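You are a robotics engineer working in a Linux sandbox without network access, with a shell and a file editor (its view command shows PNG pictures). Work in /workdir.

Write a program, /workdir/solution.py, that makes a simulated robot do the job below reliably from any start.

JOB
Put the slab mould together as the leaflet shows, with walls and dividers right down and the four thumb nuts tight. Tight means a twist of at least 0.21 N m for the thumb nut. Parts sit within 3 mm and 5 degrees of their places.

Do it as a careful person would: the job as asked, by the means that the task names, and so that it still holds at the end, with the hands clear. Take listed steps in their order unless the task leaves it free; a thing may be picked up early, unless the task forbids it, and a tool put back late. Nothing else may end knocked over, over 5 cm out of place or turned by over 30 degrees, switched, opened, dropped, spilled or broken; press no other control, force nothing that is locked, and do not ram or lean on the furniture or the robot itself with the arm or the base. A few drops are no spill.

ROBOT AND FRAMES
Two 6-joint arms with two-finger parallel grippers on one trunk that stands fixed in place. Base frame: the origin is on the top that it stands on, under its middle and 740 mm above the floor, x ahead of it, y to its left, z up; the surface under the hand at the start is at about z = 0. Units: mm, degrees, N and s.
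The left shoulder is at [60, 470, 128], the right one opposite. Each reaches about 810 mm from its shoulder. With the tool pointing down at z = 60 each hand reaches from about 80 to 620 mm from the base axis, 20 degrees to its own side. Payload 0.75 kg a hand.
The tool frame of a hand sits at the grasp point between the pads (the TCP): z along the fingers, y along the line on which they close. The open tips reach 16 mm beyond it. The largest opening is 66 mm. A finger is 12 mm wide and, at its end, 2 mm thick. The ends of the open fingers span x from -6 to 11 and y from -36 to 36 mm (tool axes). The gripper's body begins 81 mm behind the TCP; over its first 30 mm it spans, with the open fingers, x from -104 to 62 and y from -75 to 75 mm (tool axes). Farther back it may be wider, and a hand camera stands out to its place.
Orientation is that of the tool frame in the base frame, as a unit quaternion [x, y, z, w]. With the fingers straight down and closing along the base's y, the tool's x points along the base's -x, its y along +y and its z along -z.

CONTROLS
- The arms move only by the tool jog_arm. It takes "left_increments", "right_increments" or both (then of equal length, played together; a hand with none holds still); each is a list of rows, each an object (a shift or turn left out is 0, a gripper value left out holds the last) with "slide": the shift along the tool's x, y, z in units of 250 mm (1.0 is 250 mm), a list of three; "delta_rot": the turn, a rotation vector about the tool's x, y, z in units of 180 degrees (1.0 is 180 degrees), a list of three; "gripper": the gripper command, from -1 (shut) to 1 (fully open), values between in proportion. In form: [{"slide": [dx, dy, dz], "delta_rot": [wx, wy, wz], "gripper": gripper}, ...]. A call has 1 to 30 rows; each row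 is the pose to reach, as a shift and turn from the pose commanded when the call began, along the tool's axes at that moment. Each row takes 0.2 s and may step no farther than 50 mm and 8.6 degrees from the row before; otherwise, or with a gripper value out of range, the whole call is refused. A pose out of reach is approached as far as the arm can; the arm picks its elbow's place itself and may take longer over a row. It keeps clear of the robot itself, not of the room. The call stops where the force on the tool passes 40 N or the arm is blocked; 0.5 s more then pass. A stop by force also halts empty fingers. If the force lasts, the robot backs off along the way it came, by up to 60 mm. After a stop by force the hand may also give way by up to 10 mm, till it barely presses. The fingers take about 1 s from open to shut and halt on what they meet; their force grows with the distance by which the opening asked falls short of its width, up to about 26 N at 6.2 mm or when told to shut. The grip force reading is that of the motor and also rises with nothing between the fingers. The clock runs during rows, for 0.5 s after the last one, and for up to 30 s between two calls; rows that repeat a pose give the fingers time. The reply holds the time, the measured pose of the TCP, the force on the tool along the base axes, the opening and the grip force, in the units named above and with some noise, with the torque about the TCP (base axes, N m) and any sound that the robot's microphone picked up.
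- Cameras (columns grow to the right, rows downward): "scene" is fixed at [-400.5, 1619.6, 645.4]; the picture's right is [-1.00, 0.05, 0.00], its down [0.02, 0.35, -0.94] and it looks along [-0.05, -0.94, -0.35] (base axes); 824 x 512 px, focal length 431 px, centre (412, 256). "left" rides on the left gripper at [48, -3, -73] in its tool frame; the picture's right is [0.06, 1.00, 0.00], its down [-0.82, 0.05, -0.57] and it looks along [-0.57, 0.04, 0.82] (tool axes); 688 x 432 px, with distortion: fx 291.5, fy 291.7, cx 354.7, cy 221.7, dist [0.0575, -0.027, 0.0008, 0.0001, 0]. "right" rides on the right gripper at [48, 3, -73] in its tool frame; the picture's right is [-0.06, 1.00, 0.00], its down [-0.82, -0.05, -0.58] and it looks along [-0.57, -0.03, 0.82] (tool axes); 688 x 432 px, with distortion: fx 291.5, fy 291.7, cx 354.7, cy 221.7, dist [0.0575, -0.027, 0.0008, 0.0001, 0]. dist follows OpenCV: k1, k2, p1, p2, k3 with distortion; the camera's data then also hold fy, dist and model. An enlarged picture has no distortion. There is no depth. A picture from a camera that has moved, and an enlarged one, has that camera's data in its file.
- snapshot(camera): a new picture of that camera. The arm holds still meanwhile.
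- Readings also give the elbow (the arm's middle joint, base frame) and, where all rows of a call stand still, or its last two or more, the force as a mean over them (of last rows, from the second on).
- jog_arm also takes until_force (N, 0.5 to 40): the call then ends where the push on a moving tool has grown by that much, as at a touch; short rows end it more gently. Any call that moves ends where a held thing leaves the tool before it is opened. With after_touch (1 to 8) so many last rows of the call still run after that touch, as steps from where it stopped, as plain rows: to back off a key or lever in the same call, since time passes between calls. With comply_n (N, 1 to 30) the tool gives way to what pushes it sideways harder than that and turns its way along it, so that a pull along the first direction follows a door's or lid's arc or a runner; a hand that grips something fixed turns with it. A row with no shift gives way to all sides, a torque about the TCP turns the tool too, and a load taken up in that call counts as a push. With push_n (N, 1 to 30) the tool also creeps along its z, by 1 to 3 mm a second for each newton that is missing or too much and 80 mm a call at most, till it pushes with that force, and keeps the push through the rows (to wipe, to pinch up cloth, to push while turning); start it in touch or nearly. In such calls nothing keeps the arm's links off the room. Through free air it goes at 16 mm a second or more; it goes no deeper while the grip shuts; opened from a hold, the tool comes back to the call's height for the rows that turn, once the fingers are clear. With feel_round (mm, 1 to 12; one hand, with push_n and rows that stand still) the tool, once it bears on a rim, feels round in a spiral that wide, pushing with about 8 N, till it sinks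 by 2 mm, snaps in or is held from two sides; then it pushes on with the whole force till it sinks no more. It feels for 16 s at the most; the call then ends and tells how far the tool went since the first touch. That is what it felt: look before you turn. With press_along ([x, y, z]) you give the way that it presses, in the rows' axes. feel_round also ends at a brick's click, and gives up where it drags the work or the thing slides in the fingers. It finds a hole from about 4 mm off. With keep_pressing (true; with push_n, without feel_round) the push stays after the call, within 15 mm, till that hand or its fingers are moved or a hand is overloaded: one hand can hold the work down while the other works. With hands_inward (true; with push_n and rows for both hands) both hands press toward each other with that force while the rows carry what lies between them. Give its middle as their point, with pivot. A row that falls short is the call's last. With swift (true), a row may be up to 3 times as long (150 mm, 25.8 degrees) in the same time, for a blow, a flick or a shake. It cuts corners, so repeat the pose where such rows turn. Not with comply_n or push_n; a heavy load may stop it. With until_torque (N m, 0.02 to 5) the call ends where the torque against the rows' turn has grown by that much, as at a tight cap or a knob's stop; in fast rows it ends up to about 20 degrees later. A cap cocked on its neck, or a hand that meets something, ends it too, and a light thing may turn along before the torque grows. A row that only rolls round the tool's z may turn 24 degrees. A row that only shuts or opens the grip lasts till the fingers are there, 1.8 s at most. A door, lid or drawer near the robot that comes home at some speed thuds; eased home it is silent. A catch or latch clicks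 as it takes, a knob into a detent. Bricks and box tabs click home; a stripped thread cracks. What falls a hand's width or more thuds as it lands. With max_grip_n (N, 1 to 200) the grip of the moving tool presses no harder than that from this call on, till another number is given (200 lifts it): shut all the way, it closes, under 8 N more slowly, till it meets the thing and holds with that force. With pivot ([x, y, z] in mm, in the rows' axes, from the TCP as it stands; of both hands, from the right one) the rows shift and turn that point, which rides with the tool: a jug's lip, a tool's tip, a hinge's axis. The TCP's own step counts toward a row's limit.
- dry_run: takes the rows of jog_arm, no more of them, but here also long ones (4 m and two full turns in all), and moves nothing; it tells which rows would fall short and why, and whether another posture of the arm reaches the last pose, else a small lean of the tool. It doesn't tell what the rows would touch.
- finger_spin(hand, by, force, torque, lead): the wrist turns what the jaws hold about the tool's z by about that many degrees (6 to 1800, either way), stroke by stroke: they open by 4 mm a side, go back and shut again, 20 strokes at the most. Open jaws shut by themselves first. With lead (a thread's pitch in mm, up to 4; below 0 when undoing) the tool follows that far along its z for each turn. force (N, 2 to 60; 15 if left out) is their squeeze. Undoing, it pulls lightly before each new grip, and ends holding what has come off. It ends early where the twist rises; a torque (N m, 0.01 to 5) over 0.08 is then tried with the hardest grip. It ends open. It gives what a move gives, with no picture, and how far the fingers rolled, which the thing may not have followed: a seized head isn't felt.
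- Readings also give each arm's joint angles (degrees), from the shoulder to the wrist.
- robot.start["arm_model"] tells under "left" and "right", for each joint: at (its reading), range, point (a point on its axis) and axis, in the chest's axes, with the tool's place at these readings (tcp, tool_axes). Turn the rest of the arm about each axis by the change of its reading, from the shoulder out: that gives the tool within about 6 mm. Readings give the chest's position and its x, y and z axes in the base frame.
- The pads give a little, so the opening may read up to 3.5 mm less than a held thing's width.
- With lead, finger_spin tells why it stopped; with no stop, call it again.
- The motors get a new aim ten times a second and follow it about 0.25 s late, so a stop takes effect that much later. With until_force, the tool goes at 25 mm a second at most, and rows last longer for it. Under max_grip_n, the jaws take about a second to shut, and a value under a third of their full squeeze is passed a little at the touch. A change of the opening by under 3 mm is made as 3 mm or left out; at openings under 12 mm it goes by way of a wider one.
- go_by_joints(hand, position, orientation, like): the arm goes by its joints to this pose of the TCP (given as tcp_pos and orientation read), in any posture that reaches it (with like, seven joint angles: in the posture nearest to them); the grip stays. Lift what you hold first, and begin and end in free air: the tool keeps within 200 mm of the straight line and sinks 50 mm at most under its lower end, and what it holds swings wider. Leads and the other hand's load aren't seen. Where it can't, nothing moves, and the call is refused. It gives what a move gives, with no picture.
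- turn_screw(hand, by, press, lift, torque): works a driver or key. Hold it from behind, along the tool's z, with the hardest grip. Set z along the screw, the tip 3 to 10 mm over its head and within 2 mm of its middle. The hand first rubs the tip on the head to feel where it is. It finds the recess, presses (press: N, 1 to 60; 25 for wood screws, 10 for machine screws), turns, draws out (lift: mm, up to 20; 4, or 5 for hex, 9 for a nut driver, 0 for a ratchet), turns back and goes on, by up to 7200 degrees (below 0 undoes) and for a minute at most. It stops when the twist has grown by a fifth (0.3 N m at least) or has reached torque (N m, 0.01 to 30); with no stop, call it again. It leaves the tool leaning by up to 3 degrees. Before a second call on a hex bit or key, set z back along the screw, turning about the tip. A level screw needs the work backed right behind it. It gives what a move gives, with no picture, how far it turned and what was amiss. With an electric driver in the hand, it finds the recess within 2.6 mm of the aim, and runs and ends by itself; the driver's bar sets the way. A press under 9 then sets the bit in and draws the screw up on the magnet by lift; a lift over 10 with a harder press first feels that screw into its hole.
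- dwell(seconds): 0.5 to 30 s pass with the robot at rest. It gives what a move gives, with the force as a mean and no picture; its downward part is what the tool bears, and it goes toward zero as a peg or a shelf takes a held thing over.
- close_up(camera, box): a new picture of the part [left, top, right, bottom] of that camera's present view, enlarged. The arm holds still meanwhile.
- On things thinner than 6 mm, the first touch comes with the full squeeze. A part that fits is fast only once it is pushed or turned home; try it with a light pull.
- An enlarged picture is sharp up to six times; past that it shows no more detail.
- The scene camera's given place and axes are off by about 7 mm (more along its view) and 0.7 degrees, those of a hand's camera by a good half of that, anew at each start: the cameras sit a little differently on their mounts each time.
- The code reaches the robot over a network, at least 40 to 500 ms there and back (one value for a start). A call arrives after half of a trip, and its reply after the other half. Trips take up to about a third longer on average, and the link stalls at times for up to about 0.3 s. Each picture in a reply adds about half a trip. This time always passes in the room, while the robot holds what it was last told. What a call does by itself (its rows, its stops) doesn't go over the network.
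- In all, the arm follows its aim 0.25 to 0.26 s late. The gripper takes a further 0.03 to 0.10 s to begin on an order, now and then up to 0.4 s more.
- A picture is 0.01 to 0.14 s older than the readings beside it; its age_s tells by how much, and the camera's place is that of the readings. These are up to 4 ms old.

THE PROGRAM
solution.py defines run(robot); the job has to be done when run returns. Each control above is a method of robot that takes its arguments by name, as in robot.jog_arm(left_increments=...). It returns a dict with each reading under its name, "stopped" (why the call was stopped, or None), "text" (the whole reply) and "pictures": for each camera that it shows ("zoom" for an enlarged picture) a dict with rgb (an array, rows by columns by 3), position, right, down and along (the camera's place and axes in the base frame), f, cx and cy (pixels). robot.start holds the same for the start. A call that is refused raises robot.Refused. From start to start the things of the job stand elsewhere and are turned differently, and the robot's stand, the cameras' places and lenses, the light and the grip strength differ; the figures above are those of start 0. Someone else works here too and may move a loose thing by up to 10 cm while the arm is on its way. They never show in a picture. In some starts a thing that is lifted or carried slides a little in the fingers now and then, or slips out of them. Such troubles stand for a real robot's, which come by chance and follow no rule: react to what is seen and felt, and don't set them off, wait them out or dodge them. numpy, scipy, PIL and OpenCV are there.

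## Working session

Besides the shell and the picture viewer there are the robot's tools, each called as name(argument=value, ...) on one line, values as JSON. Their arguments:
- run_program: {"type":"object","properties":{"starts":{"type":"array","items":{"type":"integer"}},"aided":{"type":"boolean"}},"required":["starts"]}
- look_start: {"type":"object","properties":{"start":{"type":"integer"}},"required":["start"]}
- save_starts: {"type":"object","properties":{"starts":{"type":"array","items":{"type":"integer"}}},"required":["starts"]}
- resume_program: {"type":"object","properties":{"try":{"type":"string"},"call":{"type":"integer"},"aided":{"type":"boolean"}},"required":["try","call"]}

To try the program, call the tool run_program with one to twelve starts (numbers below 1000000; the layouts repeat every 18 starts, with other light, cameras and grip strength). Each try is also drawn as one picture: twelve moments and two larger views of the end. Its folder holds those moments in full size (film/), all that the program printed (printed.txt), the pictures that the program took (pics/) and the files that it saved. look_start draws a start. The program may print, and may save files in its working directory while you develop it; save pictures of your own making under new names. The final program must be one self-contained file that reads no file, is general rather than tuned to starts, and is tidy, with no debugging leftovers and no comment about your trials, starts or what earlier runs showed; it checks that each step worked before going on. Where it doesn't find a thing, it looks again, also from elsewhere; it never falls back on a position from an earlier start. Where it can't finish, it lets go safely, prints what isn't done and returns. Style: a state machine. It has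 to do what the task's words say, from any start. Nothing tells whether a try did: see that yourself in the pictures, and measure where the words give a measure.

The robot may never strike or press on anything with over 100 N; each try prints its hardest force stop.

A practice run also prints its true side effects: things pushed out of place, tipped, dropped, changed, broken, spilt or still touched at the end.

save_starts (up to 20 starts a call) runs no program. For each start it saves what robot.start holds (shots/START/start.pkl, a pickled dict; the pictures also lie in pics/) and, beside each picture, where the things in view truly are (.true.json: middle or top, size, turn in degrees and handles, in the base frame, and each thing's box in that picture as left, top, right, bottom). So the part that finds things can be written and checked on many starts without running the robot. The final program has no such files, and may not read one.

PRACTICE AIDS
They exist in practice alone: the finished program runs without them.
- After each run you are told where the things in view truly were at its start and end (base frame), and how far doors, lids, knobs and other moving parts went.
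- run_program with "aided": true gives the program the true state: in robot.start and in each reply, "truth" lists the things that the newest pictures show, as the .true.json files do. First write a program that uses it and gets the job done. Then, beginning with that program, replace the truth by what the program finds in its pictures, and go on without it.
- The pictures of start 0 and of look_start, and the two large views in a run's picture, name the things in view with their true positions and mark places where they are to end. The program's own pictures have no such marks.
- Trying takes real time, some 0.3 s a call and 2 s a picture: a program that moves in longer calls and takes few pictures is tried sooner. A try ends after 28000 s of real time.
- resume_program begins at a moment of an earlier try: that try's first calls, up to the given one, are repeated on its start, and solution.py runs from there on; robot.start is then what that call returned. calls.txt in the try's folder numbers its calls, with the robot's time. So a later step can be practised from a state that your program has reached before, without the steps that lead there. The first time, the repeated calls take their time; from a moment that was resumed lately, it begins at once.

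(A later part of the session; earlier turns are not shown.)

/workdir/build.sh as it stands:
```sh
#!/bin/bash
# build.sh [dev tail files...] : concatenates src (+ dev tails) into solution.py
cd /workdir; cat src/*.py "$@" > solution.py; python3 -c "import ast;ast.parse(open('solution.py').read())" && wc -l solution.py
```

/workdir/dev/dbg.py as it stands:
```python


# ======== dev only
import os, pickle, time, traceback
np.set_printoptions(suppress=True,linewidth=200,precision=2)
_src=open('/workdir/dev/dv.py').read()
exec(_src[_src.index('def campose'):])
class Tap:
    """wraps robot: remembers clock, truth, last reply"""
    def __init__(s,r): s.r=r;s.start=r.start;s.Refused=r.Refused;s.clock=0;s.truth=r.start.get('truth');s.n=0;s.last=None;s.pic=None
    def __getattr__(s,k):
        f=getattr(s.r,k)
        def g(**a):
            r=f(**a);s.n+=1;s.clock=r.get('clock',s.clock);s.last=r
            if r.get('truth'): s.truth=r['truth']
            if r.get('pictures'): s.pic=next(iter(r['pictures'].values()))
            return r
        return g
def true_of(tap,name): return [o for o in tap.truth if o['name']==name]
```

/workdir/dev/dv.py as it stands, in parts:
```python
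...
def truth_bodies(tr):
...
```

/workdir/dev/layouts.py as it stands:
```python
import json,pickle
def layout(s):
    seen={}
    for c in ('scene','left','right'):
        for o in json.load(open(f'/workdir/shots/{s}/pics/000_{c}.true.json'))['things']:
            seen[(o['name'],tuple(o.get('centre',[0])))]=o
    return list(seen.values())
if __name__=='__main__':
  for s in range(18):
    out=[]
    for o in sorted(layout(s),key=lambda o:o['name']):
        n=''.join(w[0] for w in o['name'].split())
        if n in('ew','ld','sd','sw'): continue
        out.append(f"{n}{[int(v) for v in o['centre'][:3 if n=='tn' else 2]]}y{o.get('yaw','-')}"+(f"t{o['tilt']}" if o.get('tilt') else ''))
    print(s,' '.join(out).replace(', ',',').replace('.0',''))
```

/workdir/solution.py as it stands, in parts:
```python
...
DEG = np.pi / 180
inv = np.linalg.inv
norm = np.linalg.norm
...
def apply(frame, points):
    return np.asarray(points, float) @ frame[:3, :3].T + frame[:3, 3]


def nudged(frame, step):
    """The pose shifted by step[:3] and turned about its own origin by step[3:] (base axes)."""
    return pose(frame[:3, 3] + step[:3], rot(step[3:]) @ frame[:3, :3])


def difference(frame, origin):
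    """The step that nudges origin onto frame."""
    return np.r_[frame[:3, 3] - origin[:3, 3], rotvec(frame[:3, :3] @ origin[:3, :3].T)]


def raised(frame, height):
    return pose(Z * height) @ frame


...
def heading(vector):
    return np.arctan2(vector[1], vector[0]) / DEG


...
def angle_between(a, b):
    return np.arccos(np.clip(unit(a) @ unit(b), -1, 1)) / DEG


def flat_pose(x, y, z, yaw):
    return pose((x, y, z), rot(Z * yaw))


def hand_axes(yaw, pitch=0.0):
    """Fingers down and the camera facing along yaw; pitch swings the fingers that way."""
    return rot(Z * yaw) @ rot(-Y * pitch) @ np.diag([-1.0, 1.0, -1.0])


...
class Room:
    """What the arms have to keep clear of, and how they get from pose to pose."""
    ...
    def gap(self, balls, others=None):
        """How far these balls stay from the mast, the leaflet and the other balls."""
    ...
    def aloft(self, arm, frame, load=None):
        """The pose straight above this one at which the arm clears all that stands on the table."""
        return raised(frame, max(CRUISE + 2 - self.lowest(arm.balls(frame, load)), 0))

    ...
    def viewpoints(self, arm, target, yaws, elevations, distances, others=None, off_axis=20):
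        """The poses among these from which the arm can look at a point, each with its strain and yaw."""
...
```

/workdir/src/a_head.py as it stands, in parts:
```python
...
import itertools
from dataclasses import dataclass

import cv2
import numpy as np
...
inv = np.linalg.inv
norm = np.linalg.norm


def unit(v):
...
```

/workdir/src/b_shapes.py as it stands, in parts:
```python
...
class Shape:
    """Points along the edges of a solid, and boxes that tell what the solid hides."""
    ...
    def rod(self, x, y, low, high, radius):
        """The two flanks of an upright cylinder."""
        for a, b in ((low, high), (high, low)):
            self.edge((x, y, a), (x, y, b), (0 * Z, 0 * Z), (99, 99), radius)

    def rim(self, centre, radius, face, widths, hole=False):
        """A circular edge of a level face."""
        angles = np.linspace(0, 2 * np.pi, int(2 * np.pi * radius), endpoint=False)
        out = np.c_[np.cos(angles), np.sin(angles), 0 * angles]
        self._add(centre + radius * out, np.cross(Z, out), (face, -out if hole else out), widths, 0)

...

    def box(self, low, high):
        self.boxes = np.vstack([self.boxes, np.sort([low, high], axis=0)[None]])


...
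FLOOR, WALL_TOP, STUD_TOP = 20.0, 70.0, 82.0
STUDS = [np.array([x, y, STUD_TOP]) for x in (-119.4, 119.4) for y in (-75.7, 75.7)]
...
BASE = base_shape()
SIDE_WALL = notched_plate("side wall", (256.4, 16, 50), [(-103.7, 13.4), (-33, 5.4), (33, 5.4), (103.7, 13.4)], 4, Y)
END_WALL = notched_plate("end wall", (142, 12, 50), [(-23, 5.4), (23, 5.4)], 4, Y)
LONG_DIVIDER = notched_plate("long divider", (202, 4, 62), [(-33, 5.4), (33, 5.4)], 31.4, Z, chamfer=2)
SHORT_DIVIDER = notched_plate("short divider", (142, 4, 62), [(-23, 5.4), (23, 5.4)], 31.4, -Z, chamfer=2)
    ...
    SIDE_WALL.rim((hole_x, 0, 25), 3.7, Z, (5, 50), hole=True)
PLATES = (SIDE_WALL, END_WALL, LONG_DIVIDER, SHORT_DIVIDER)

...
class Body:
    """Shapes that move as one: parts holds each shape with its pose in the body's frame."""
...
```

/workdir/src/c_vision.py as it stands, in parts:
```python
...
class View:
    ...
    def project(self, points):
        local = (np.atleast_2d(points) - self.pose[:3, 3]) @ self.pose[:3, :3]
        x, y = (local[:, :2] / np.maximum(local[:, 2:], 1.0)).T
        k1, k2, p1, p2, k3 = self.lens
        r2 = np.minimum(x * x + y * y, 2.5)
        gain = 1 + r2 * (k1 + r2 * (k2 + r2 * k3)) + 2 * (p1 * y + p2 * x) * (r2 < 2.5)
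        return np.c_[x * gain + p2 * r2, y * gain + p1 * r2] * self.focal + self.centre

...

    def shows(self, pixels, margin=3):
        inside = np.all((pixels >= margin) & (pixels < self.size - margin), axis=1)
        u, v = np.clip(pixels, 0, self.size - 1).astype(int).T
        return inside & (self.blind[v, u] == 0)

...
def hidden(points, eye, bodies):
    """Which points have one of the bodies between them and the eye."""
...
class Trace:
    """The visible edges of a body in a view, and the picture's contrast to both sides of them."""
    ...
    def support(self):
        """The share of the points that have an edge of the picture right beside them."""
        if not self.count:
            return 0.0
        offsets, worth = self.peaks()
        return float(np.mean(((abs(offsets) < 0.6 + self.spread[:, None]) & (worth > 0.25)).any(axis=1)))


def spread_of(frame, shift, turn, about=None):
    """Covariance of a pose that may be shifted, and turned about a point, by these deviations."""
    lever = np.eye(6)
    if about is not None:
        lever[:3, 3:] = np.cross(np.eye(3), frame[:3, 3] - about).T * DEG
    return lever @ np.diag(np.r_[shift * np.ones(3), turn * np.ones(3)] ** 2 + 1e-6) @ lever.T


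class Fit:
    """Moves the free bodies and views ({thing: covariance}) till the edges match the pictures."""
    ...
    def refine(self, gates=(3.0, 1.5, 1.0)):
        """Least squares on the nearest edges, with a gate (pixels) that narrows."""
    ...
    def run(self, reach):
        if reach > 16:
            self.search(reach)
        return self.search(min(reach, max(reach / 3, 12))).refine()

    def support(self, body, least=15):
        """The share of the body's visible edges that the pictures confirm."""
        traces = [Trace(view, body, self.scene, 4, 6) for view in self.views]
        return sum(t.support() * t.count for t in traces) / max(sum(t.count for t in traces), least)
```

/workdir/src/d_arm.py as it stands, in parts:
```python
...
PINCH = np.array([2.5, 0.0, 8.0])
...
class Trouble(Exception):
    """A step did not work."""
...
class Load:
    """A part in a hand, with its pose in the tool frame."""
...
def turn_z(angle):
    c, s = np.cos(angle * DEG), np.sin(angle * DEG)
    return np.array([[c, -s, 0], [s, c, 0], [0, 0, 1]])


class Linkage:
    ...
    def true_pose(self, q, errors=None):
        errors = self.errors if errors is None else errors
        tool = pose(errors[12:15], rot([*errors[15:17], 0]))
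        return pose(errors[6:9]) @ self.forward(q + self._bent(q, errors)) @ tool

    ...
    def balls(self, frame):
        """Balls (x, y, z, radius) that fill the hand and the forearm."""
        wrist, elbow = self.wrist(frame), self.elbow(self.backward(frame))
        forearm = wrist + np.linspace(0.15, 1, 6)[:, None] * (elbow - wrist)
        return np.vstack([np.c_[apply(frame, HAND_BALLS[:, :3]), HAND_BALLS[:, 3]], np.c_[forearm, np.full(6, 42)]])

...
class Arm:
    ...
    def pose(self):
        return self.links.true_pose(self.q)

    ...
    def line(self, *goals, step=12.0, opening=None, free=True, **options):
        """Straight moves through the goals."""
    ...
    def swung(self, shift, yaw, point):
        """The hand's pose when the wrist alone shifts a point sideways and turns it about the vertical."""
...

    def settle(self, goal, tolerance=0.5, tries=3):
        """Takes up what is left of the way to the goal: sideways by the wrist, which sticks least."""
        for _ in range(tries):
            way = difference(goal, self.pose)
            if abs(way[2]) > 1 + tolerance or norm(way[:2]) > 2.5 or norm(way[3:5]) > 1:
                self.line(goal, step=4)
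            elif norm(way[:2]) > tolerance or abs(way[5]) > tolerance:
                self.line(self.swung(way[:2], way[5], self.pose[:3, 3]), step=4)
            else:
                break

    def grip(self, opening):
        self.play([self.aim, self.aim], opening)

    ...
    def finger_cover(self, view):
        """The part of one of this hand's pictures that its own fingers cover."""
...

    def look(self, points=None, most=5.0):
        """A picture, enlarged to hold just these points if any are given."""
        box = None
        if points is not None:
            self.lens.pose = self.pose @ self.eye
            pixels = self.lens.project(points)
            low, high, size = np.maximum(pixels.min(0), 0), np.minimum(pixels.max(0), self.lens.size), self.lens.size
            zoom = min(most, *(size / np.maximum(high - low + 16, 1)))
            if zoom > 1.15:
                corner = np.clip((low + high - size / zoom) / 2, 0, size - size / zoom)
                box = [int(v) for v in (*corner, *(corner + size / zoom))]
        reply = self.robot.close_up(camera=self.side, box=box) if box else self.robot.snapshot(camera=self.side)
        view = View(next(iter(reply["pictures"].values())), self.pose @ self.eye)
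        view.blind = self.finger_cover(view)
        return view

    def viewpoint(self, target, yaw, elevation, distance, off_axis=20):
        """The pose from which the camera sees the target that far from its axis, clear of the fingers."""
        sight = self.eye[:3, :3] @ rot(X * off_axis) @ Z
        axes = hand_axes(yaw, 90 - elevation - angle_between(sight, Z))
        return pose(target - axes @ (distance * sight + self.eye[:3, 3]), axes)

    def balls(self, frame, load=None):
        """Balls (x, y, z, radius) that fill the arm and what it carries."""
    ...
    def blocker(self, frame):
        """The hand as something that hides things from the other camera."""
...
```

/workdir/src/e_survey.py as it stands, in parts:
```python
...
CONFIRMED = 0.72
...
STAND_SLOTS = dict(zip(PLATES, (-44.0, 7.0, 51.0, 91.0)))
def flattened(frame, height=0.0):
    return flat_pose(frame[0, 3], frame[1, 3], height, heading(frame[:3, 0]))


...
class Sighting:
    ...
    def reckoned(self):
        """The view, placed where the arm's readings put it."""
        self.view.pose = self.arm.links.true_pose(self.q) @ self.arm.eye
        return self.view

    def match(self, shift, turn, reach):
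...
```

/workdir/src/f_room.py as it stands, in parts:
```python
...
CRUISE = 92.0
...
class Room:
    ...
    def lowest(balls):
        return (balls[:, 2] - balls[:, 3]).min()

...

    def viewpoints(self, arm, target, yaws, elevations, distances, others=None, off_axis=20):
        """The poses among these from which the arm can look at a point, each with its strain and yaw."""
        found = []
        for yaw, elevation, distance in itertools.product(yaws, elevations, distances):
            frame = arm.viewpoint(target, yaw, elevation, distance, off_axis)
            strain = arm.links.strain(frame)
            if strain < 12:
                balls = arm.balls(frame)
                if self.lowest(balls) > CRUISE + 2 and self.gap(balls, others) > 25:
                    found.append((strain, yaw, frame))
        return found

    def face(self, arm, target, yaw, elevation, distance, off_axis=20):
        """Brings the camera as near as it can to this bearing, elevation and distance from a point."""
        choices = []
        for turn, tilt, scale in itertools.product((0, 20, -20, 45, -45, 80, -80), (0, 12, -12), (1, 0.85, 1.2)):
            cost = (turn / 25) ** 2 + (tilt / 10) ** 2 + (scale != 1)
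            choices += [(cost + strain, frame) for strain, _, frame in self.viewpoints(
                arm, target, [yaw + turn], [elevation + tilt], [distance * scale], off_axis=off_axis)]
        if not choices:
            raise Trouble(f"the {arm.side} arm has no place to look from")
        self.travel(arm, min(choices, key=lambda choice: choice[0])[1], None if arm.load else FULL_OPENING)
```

View /workdir/v/a.png

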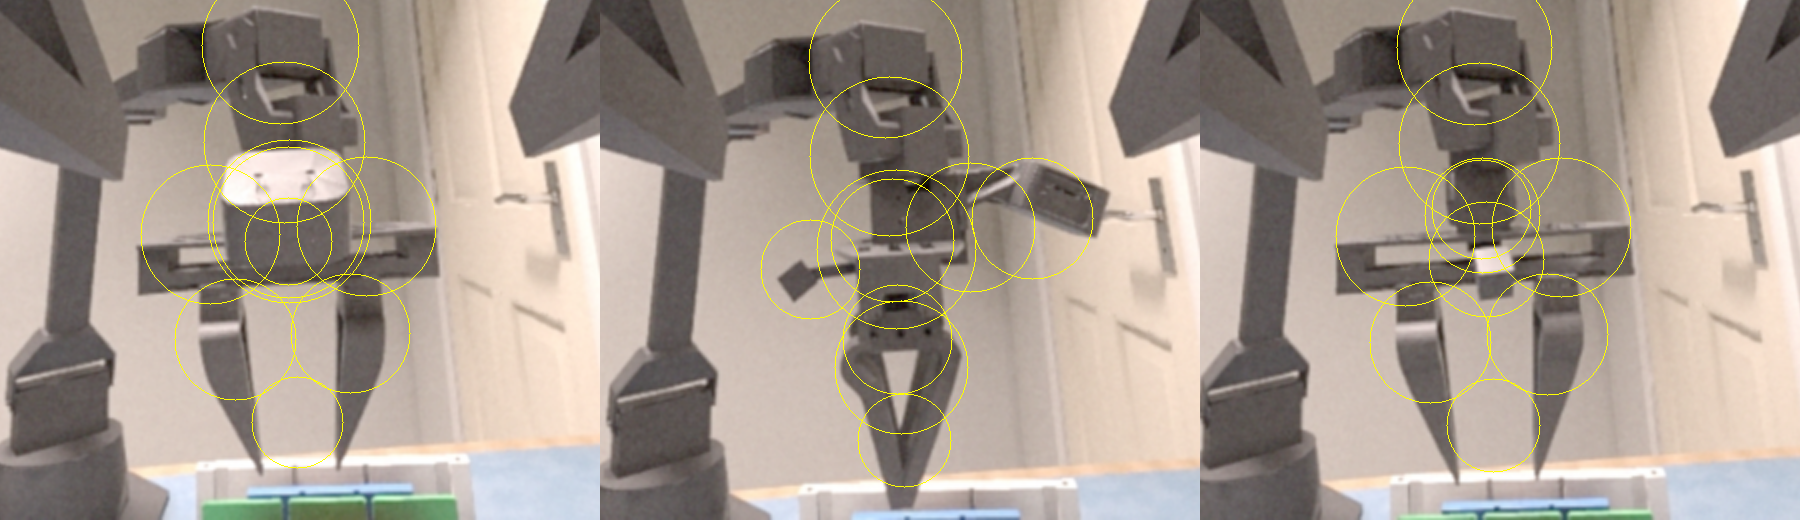

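View /workdir/runs/006_start0/survey.jpg

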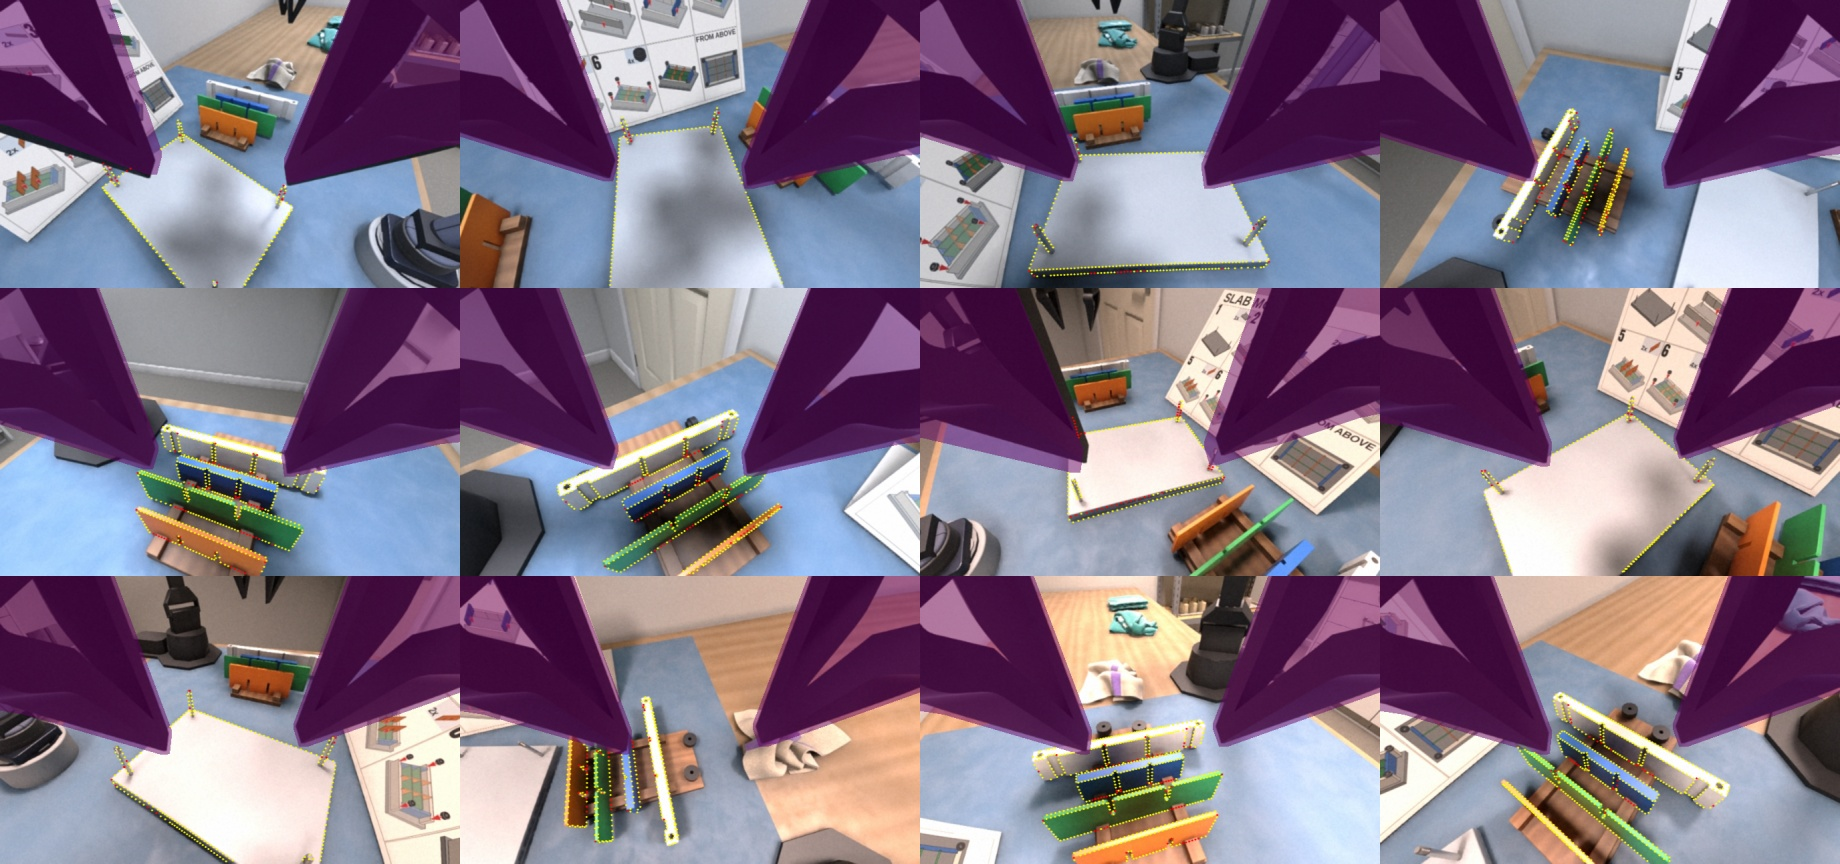

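```bash
cd /workdir
python3 - <<'E'
p='/workdir/src/e_survey.py';s=open(p).read()
s=s.replace('''        self.view.pose = self.arm.links.true_pose(self.q) @ self.arm.eye
        return self.view''','''        self.view.pose = self.arm.links.true_pose(self.q) @ self.arm.eye
        self.view.blind = self.arm.finger_cover(self.view)
        return self.view''')
open(p,'w').write(s)
p='/workdir/src/d_arm.py';s=open(p).read()
a=s.index('    def settle(self');b=s.index('    def grip(self')
s=s[:a]+'''    def settle(self, goal, point=PINCH, tolerance=0.4, tries=3):
        """Takes up what is left of a tool point's way to the goal: sideways by the wrist, which sticks least."""
        for _ in range(tries):
            shift, turn = apply(goal, point) - apply(self.pose, point), difference(goal, self.pose)[3:]
            if abs(shift[2]) > 1 + tolerance or norm(shift[:2]) > 3 or norm(turn[:2]) > 1:
                self.line(goal, step=4)
            elif norm(shift[:2]) > tolerance or abs(turn[2]) > tolerance / 2:
                self.line(self.swung(shift, turn[2], apply(self.pose, point)), step=4)
            else:
                break

'''+s[b:]
open(p,'w').write(s)
p='/workdir/src/c_vision.py';s=open(p).read()
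s=s.replace('''    def shows(self''','''    def span(self, point, length):
        """How many pixels a length near a point covers."""
        return length * self.focal[0] / norm(point - self.pose[:3, 3])

    def shows(self''')
open(p,'w').write(s)
p='/workdir/src/b_shapes.py';s=open(p).read()
s=s.replace('''    def box(self, low, high):''','''    def corners(self, margin=0.0):
        return np.array(list(itertools.product((-1, 1), repeat=3))) * (self.size / 2 + margin)

    def box(self, low, high):''')
s=s.replace('''PLATES = (''','''

def nut_shape():
    """A thumb nut, boss down."""
    shape = Shape("thumb nut", (28, 28, 18))
    for radius, low, high, widths in ((13.7, -2, 9, (10, 11)), (9.5, -9, -2, (5, 7))):
        shape.rod(0, 0, low - 2, high + 2, radius)
        shape.rim((0, 0, low), radius, -Z, widths)
        for angle in (22.5, 45, 67.5):
            x, y = radius * np.cos(angle * DEG), radius * np.sin(angle * DEG)
            shape.box((-x, -y, low), (x, y, high))
    shape.rim((0, 0, 9), 13.7, Z, (10, 11))
    return shape


NUT = nut_shape()
PLATES = (''')
open(p,'w').write(s)
E
cat > src/h_mould.py <<'E'


# ---------------------------------------------------------------------------- the mould

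@dataclass(eq=False)
class Slot:
    """A part's place in the mould's frame; entries are the levels at which its foot meets something."""
    shape: Shape
    pose: np.ndarray
    entries: tuple
    half_span: float

    def ends(self, frame=None):
        """The two points of the part's foot that have to find their grooves or studs."""
        foot = [(s * self.half_span, 0, -self.shape.size[2] / 2) for s in (-1, 1)]
        return apply(self.pose if frame is None else frame, foot)


def slot_pair(shape, x, y, yaw, entries, half_span):
    height = FLOOR + shape.size[2] / 2
    return [Slot(shape, flat_pose(s * x, s * y, height, yaw + 90 - 90 * s), entries, half_span) for s in (1, -1)]


PLATE_STEPS = (slot_pair(SIDE_WALL, 0, 75.7, 180, (STUD_TOP,), 119.4),
               slot_pair(END_WALL, 103.7, 0, 90, (WALL_TOP,), 71),
               slot_pair(LONG_DIVIDER, 0, 23, 0, (WALL_TOP,), 101),
               slot_pair(SHORT_DIVIDER, 33, 0, 90, (STUD_TOP, WALL_TOP), 71))
NUT_SLOTS = [Slot(NUT, pose((x, y, WALL_TOP + 9)), (STUD_TOP,), 0) for x, y, _ in STUDS]
HALF_TURN = flat_pose(0, 0, 0, 180)


class Lost(Trouble):
    """The pictures do not show a thing where it should be."""


class Mould:
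    """The base and the parts on it; their poses are kept in the base's own frame."""

    def __init__(self, frame):
        self.pose, self.base, self.parts = frame, Body(np.eye(4), BASE), {}

    @property
    def bodies(self):
        return [self.base, *self.parts.values()]

    def target(self, slot):
        """Where a part has to go, given how the walls that take it really stand."""
        ends = slot.ends()
        for end in ends:
            for other, body in self.parts.items():
                local = apply(inv(other.pose), end + 45 * Z)
                if other is not slot and other.shape is not NUT and np.all(abs(local) < other.shape.size / 2):
                    end[:2] = apply(body.pose, local)[:2]
        if not slot.half_span:
            return slot.pose
        return flat_pose(*ends.mean(axis=0)[:2], slot.pose[2, 3], heading(ends[1] - ends[0]))

    def register(self, view, blockers=(), slack=9.0):
        """Takes a view into the mould's frame by the mould's edges; the mould's own pose follows."""
        reckoned, best = view.pose, (0, None)
        for reach in (slack, 3 * slack):
            view.pose = inv(self.pose) @ reckoned
            spread = spread_of(view.pose, (reach / 3, reach / 3, 1), (0.3, 0.3, reach / 9), about=np.zeros(3))
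            fit = Fit([view], self.bodies, {view: spread + spread_of(view.pose, 1, 0.2)}, blockers)
            fit.run(min(view.span(np.zeros(3), reach), 70))
            best = max(best, (fit.support(*self.bodies, least=40), view.pose), key=lambda found: found[0])
            if best[0] > 0.8:
                break
        if best[0] < CONFIRMED - 0.1:
            view.pose = reckoned
            raise Lost("the mould is not where it was")
        view.pose = best[1]
        seen = reckoned @ inv(view.pose)
        if norm(difference(seen, self.pose)[[0, 1, 5]] * (1, 1, 2.5)) > 5:
            self.pose = flattened(seen)

    def measure(self, views, part, spread, reach, blockers=()):
        """Fits a part to views that are in the mould's frame; gives the share of its edges they confirm."""
        others = [body for body in self.bodies if body is not part]
        expected = part.pose
        reach = min(max(view.span(expected[:3, 3], reach) for view in views), 80)
        Fit(views, [part], {part: spread}, [*others, *blockers]).run(max(reach, 8))
        found, part.pose = part.pose, expected
        free = {view: spread_of(view.pose, 1.5, 0.3) for view in views}
        free.update({body: spread_of(body.pose, (0.3, 0.3, 0.03), (0.1, 0.1, 0.2)) for body in others[1:]})
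        fit = Fit(views, [*others, part], {**free, part: spread}, blockers)
        part.pose = found
        fit.refine((1.5, 1.0))
        return fit.support(part)


def watch_poses(room, holder, mould, slot, hands):
    """Two poses, well apart, from which the other hand sees a slot past the holder's hand."""
    watcher = room.other(holder)
    others = np.vstack([holder.balls(hand) for hand in hands])
    ends = slot.ends() + Z * (slot.entries[0] - slot.ends()[0, 2])
    marks = [end + (x, y, z) for end in ends for x in (-8, 8) for y in (-8, 8) for z in (0, 14)]
    marks = apply(mould.pose, marks)
    blockers = [holder.blocker(hand) for hand in hands]
    distances = (250, 300, 350) if slot.half_span else (210, 280)
    choices = []
    for strain, yaw, frame in room.viewpoints(watcher, marks.mean(axis=0), range(0, 360, 15), (28, 38, 50),
                                              distances, others, off_axis=22):
        lens = watcher.lens_at(frame)
        seen = lens.shows(lens.project(marks), 8) & ~hidden(marks, lens.pose[:3, 3], blockers)
        sight = marks.mean(axis=0) - lens.pose[:3, 3]
        choices.append((0.3 * strain + 12 * (1 - seen.mean()) + norm(sight) / 100, sight, frame))
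    if not choices:
        raise Trouble(f"the {watcher.side} hand has no place to watch from")
    choices = sorted(choices, key=lambda choice: choice[0])[:60]
    pairs = itertools.combinations_with_replacement(choices, 2)
    best = min(pairs, key=lambda p: p[0][0] + p[1][0] + (max(65 - angle_between(p[0][1], p[1][1]), 0) / 18) ** 2)
    return [best[1][2], best[0][2]]


def plate_grips(shape):
    """The ways to pinch a plate at the middle of its upper edge, each with its cost."""
    steepest = 20 if shape is SHORT_DIVIDER else 32
    for yaw, pitch in itertools.product((0, 180), (0, 10, -10, 20, -18, 32)):
        if pitch <= steepest:
            axes = hand_axes(yaw, pitch)
            yield (pitch / 14) ** 2, inv(pose(Z * (shape.size[2] / 2 - 8) - axes @ PINCH, axes))


def reach_cost(room, arm, frame, load):
    """How hard it is for an arm to hold a load at this pose of the load, and high above it."""
    hand = frame @ inv(load.grip)
    cost = arm.links.strain(hand)
    if np.isfinite(cost):
        cost += arm.links.strain(room.aloft(arm, hand, load))
        cost += max(15 - room.gap(arm.links.balls(hand)), 0) ** 2 / 10
    return cost


def plan_plate(room, arm, source, slot, mould):
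    """The cheapest (cost, load, turn of the plate in its slot) for taking a plate from source to slot."""
    plans = [(np.inf, None, None)]
    for cost, grip in plate_grips(slot.shape):
        load = Load(slot.shape, grip)
        cost += reach_cost(room, arm, source, load)
        for turn in (np.eye(4),) if slot.shape in (SIDE_WALL, END_WALL) else (np.eye(4), HALF_TURN):
            plans.append((cost + reach_cost(room, arm, mould.pose @ slot.pose @ turn, load), load, turn))
    return min(plans, key=lambda plan: plan[0])


def stud_cost(arm, stud):
    return max(norm(stud[:2] - arm.links.shoulder[:2]) - 535, 0) ** 2 / 100


def awkwardness(room, frame):
    """How badly the base lies for the arms: 0 if its studs and slots are easy to reach."""
    studs = apply(frame, STUDS)
    left, right = (np.array([stud_cost(arm, stud) for stud in studs]) for arm in room.arms)
    reach = right.sum() + np.sort(left - right)[:2].sum()
    mast = np.sum(np.maximum(150 - norm(studs[:, :2], axis=1), 0) ** 2) / 200
    middle = sum(max(norm(frame[:2, 3] - arm.links.shoulder[:2]) - 570, 0) ** 2 / 200 for arm in room.arms)
    return reach + mast + middle


def dragged(frame, stud, shift):
    """Where the base comes to lie when it is dragged by one stud."""
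    for _ in range(4):
        lever = frame[:3, :3] @ (stud * (1, 1, 0))
        turn = np.cross(lever, shift / 4) / (lever @ lever + 90 ** 2)
        frame = nudged(frame, np.r_[shift / 4 - np.cross(turn, lever), turn / DEG])
    return frame


def plan_drag(room, frame, origin, obstacles):
    """The (arm, stud, shift) that brings the base best within reach, or None if it lies well enough."""
    best = (awkwardness(room, frame) - 2.5, None)
    outline = np.array([(x, y, 0) for x in np.linspace(-140, 140, 9) for y in np.linspace(-95, 95, 7)])

    def crowding(place):
        points = apply(place, outline)
        gaps = [norm(points[:, :2], axis=1) - 66]
        gaps += [norm(np.maximum(abs(apply(inv(at), points)[:, :2]) - half, 0), axis=1) for at, half in obstacles]
        return np.array([gap.min() for gap in gaps])

    least_gaps = np.minimum(crowding(frame) - 1, 15)
    for stud, length, way in itertools.product(STUDS, (15, 25, 35, 45, 55), range(0, 360, 20)):
        shift = turn_z(way) @ X * length
        after, start = dragged(frame, stud, shift), apply(frame, stud)
        moved = difference(after, origin)
        cost = awkwardness(room, after) + length / 30
        if cost < best[0] and norm(moved[:3]) < 41 and abs(moved[5]) < 18 and np.all(crowding(after) >= least_gaps):
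            arm = min(room.arms, key=lambda arm: norm(start[:2] - arm.links.shoulder[:2]))
            if stud_cost(arm, start) + stud_cost(arm, start + shift) < 2 and norm(start[:2]) > 110:
                best = (cost, (arm, stud, shift))
    return best[1]
E
python3 - <<'E'
p='/workdir/src/c_vision.py';s=open(p).read()
s=s.replace('''    def support(self, body, least=15):
        """The share of the body's visible edges that the pictures confirm."""
        traces = [Trace(view, body, self.scene, 4, 6) for view in self.views]''','''    def support(self, *bodies, least=15):
        """The share of the bodies' visible edges that the pictures confirm."""
        traces = [Trace(view, body, self.scene, 4, 6) for view in self.views for body in bodies]''')
open(p,'w').write(s)
p='/workdir/src/d_arm.py';s=open(p).read()
s=s.replace('''    def look(self, points=None, most=5.0):''','''    def lens_at(self, frame):
        """What the camera would take in with the hand at this pose."""
        self.lens.pose = frame @ self.eye
        self.lens.blind = self.finger_cover(self.lens)
        return self.lens

    def look(self, points=None, most=5.0):''').replace('''            self.lens.pose = self.pose @ self.eye
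            pixels = self.lens.project(points)''','''            pixels = self.lens_at(self.pose).project(points)''')
open(p,'w').write(s)
E
cat > dev/t_plan.py <<'E'
exec(open('/workdir/dev/dv.py').read())
from layouts import layout
for s in range(18):
    class Rb: start=pickle.load(open(f'/workdir/shots/{s}/start.pkl','rb'))
    room=Room(Rb);tr=layout(s);B=truth_bodies(tr);lf=[o for o in tr if 'leaflet' in o['name']][0]
    room.leaflet=flat_pose(*lf['centre'][:2],0,lf['yaw']+90)@pose((-96,0,0))
    for a in room.arms:a.opening=66
    st={a:B[a.side].pose@pose((0,44,0)) for a in room.arms}
    obst=[(T,(65,117)) for T in st.values()]+[(room.leaflet@pose((100,0,0)),(100,215))]
    T=T0=B['base'].pose;t=time.time();txt=f'{s}: awk {awkwardness(room,T):.0f}'
    for k in range(2):
        d=plan_drag(room,T,T0,obst)
        if not d:break
        T=dragged(T,d[1],d[2]);txt+=f' -> {d[0].side[0]}{np.round(difference(T,T0)[[0,1,5]])} {awkwardness(room,T):.0f}'
    S=apply(T,STUDS);txt+=' far %.0f mast %.0f |'%(max(min(norm(p[:2]-a.links.shoulder[:2]) for a in room.arms) for p in S),norm(S[:,:2],axis=1).min())
    M=Mould(T);t1=time.time()-t;t=time.time()
    for pair in PLATE_STEPS:
        sh=pair[0].shape;best=None
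        for order in (pair,pair[::-1]):
            pl=[plan_plate(room,a,st[a]@pose((0,STAND_SLOTS[sh],12+sh.size[2]/2)),sl,M) for a,sl in zip(room.arms,order)]
            c=sum(p[0] for p in pl)
            if best is None or c<best[0]:best=(c,pl,order)
        for a,p,sl in zip(room.arms,best[1],best[2]):
            if p[1] is None: txt+=' NONE';continue
            a.load=p[1];h=M.pose@sl.pose@p[2]@inv(p[1].grip)
            try:
                W=watch_poses(room,a,M,sl,[h,raised(h,sl.entries[0]-14)]);c=apply(M.pose,sl.pose[:3,3]);w='/%.0f'%angle_between(*[(x@room.other(a).eye)[:3,3]-c for x in W])
            except Trouble: w='/X'
            a.load=None
            txt+=' %.0f'%p[0]+w
    print(txt,round(t1,1),round(time.time()-t,1))
E
cd dev; python3 t_plan.py
```

```text
0: awk 0 far 540 mast 170 | 0/48 0/48 1/61 1/83 0/50 2/38 0/24 1/72 0.1 0.7
1: awk 18 -> r[-8. 26.  7.] 0 far 539 mast 145 | 0/48 0/36 0/72 1/72 0/38 0/84 0/36 1/71 0.2 0.7
2: awk 3 far 503 mast 125 | 0/48 0/48 0/108 0/25 0/37 0/37 0/61 0/49 0.1 0.7
3: awk 0 far 489 mast 166 | 0/60 0/96 0/25 0/26 0/50 1/62 0/25 0/26 0.1 0.7
4: awk 23 -> l[-21. -31.  -8.] 0 far 529 mast 150 | 0/48 0/48 1/72 0/61 0/37 0/37 0/61 0/24 0.2 0.7
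5: awk 21 -> r[-10.  34.   8.] 0 far 532 mast 150 | 0/48 0/36 0/61 2/82 0/37 5/73 0/60 1/71 0.2 0.7
6: awk 15 -> l[ -8. -19.  -8.] 0 far 534 mast 159 | 0/36 0/48 1/61 0/61 0/37 0/37 0/61 0/61 0.2 0.6
7: awk 6 -> l[ 6. -4. -7.] 0 far 539 mast 146 | 0/48 0/48 0/62 0/102 0/36 0/37 0/60 0/61 0.2 0.6
8: awk 17 -> l[ -8. -21.  -8.] 0 far 536 mast 150 | 0/48 0/48 1/61 0/61 0/38 0/37 0/61 0/60 0.2 0.7
9: awk 1 far 545 mast 184 | 0/48 0/48 0/61 1/83 0/38 0/50 0/49 0/49 0.1 0.7
10: awk 26 -> l[-20. -12.   8.] 14 far 548 mast 217 | 0/60 2/102 0/25 0/61 0/25 3/73 0/24 NONE 0.2 0.6
11: awk 14 -> l[29. 16. -9.] 0 far 535 mast 146 | 0/48 0/48 0/61 0/108 0/37 0/37 0/60 0/61 0.2 0.6
12: awk 1 far 512 mast 133 | 0/48 0/48 0/91 0/25 0/37 0/37 0/61 0/49 0.1 0.7
13: awk 0 far 477 mast 246 | 1/60 0/90 0/26 0/49 0/50 0/62 0/49 0/60 0.1 0.6
14: awk 18 -> r[ 36. -19.  11.] 0 far 523 mast 150 | 0/48 0/36 0/108 0/68 0/38 0/38 0/24 0/61 0.2 0.7
15: awk 0 far 452 mast 181 | 0/82 0/89 0/25 0/26 0/50 0/62 0/24 0/26 0.1 0.6
16: awk 4 -> l[ 22. -11.  -1.] 0 far 508 mast 147 | 0/48 0/48 0/25 0/108 0/37 0/38 0/49 0/49 0.2 0.7
17: awk 0 far 525 mast 143 | 0/48 0/48 0/61 2/72 0/37 5/84 0/61 1/71 0.1 0.7
```

```bash
cd /workdir; python3 - <<'E'
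p='/workdir/src/h_mould.py';s=open(p).read()
a=s.index('    distances = (250');b=s.index('def reach_cost')
s=s[:a]+'''    distances = (250, 300, 350) if slot.half_span else (210, 280)
    middle, choices = marks.mean(axis=0), []
    for yaw, elevation in itertools.product(range(0, 360, 15), (28, 38, 50)):
        options = []
        for off_axis in (12, 22):
            for strain, frame in room.viewpoints(watcher, middle, yaw, elevation, distances, off_axis, others):
                lens = watcher.lens_at(frame)
                seen = lens.shows(lens.project(marks), 8) & ~hidden(marks, lens.pose[:3, 3], blockers)
                sight = middle - lens.pose[:3, 3]
                options.append((0.3 * strain + 8 * (1 - seen.mean()) + norm(sight) / 100, sight, frame))
        choices += sorted(options, key=first)[:1]
    if not choices:
        raise Trouble(f"the {watcher.side} hand has no place to watch from")
    pairs = itertools.combinations_with_replacement(sorted(choices, key=first), 2)
    best = min(pairs, key=lambda p: p[0][0] + p[1][0] + (max(65 - angle_between(p[0][1], p[1][1]), 0) / 15) ** 2)
    return [best[1][2], best[0][2]]


def plate_grips(shape):
    """The ways to pinch a plate at the middle of its upper edge, each with its cost."""
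    for yaw, pitch in itertools.product((0, 180), (0, 10, -10, 20, -18, 32)):
        axes = hand_axes(yaw, pitch)
        pinch = turn_z(yaw) @ (pitch / 12, 0, shape.size[2] / 2 - 8)
        yield (pitch / 14) ** 2, inv(pose(pinch - axes @ PINCH, axes))


'''+s[b:]
s=s.replace("key=lambda found: found[0]","key=first").replace("key=lambda plan: plan[0]","key=first")
open(p,'w').write(s)
p='/workdir/src/f_room.py';s=open(p).read()
a=s.index('    def viewpoints(');b=s.index('    def face(')
s=s[:a]+'''    def viewpoints(self, arm, target, yaw, elevation, distances, off_axis, others=None):
        """The poses at these distances from which the arm can look at a point, each with its strain."""
        for distance in distances:
            frame = arm.viewpoint(target, yaw, elevation, distance, off_axis)
            strain = arm.links.strain(frame)
            if strain < 12:
                balls = arm.balls(frame)
                if self.lowest(balls) > CRUISE + 2 and self.gap(balls, others) > 25:
                    yield strain, frame

'''+s[b:]
s=s.replace('''            choices += [(cost + strain, frame) for strain, _, frame in self.viewpoints(
                arm, target, [yaw + turn], [elevation + tilt], [distance * scale], off_axis=off_axis)]''','''            found = self.viewpoints(arm, target, yaw + turn, elevation + tilt, [distance * scale], off_axis)
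            choices += [(cost + strain, frame) for strain, frame in found]''').replace("key=lambda choice: choice[0]","key=first")
open(p,'w').write(s)
p='/workdir/src/a_head.py';s=open(p).read()
s=s.replace('from dataclasses import dataclass\n','from dataclasses import dataclass\nfrom operator import itemgetter\n').replace('norm = np.linalg.norm\n','norm = np.linalg.norm\nfirst = itemgetter(0)\n')
open(p,'w').write(s)
E
cd dev; python3 t_plan.py | cut -d'|' -f2
```

```text
 0/48 0/48 1/61 1/83 0/50 2/38 0/48 1/71 0.1 1.0
 0/48 0/49 0/73 1/72 0/50 0/84 0/60 1/71 0.2 1.0
 0/48 0/48 0/111 0/61 0/74 0/37 0/61 0/49 0.1 1.0
 0/71 0/96 0/49 0/49 0/50 1/62 0/48 0/60 0.1 1.0
 0/47 0/48 1/72 0/61 0/49 0/37 0/61 0/48 0.2 1.0
 0/48 0/48 0/61 2/71 0/49 5/74 0/60 1/71 0.2 1.0
 0/49 0/48 1/72 0/61 0/50 0/50 0/60 0/61 0.2 1.1
 0/49 0/48 0/68 0/107 0/50 0/72 0/60 0/61 0.2 1.1
 0/48 0/48 1/72 0/61 0/50 0/51 0/60 0/61 0.2 1.0
 0/48 0/49 0/61 1/82 0/50 0/51 0/49 0/49 0.1 1.1
 0/59 2/60 0/49 0/61 0/50 4/73 0/48 7/59 0.2 0.9
 0/48 0/48 0/61 0/108 0/49 0/50 0/61 0/61 0.2 0.9
 0/48 0/48 0/100 0/68 0/49 0/49 0/61 0/49 0.1 0.9
 1/59 0/90 0/49 0/49 0/50 0/61 0/48 0/60 0.1 0.9
 0/48 0/49 0/108 0/72 0/51 0/50 0/60 0/61 0.2 1.0
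 0/82 0/89 0/49 0/49 0/51 0/61 0/60 0/60 0.1 0.9
 0/48 0/48 0/68 0/108 0/51 0/50 0/61 0/49 0.2 0.9
 0/48 0/48 0/61 2/82 0/50 5/84 0/61 1/71 0.1 0.9
```

```bash
cd /workdir; wc -l src/*.py; grep -n "def " src/f_room.py src/h_mould.py
```

```text
   96 src/a_head.py
  137 src/b_shapes.py
  238 src/c_vision.py
  297 src/d_arm.py
  156 src/e_survey.py
   89 src/f_room.py
   66 src/g_cell.py
  191 src/h_mould.py
 1270 total
src/f_room.py:12:    def __init__(self, robot):
src/f_room.py:16:    def other(self, arm):
src/f_room.py:19:    def gap(self, balls, others=None):
src/f_room.py:32:    def lowest(balls):
src/f_room.py:35:    def aloft(self, arm, frame, load=None):
src/f_room.py:39:    def _way(self, arm, start, goal):
src/f_room.py:54:    def travel(self, arm, goal, opening=None):
src/f_room.py:70:    def viewpoints(self, arm, target, yaw, elevation, distances, off_axis, others=None):
src/f_room.py:80:    def face(self, arm, target, yaw, elevation, distance, off_axis=20):
src/h_mould.py:13:    def ends(self, frame=None):
src/h_mould.py:19:def slot_pair(shape, x, y, yaw, entries, half_span):
src/h_mould.py:39:    def __init__(self, frame):
src/h_mould.py:43:    def bodies(self):
src/h_mould.py:46:    def target(self, slot):
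src/h_mould.py:58:    def register(self, view, blockers=(), slack=9.0):
src/h_mould.py:77:    def measure(self, views, part, spread, reach, blockers=()):
src/h_mould.py:92:def watch_poses(room, holder, mould, slot, hands):
src/h_mould.py:118:def plate_grips(shape):
src/h_mould.py:126:def reach_cost(room, arm, frame, load):
src/h_mould.py:136:def plan_plate(room, arm, source, slot, mould):
src/h_mould.py:147:def stud_cost(arm, stud):
src/h_mould.py:151:def awkwardness(room, frame):
src/h_mould.py:161:def dragged(frame, stud, shift):
src/h_mould.py:170:def plan_drag(room, frame, origin, obstacles):
src/h_mould.py:175:    def crowding(place):
```

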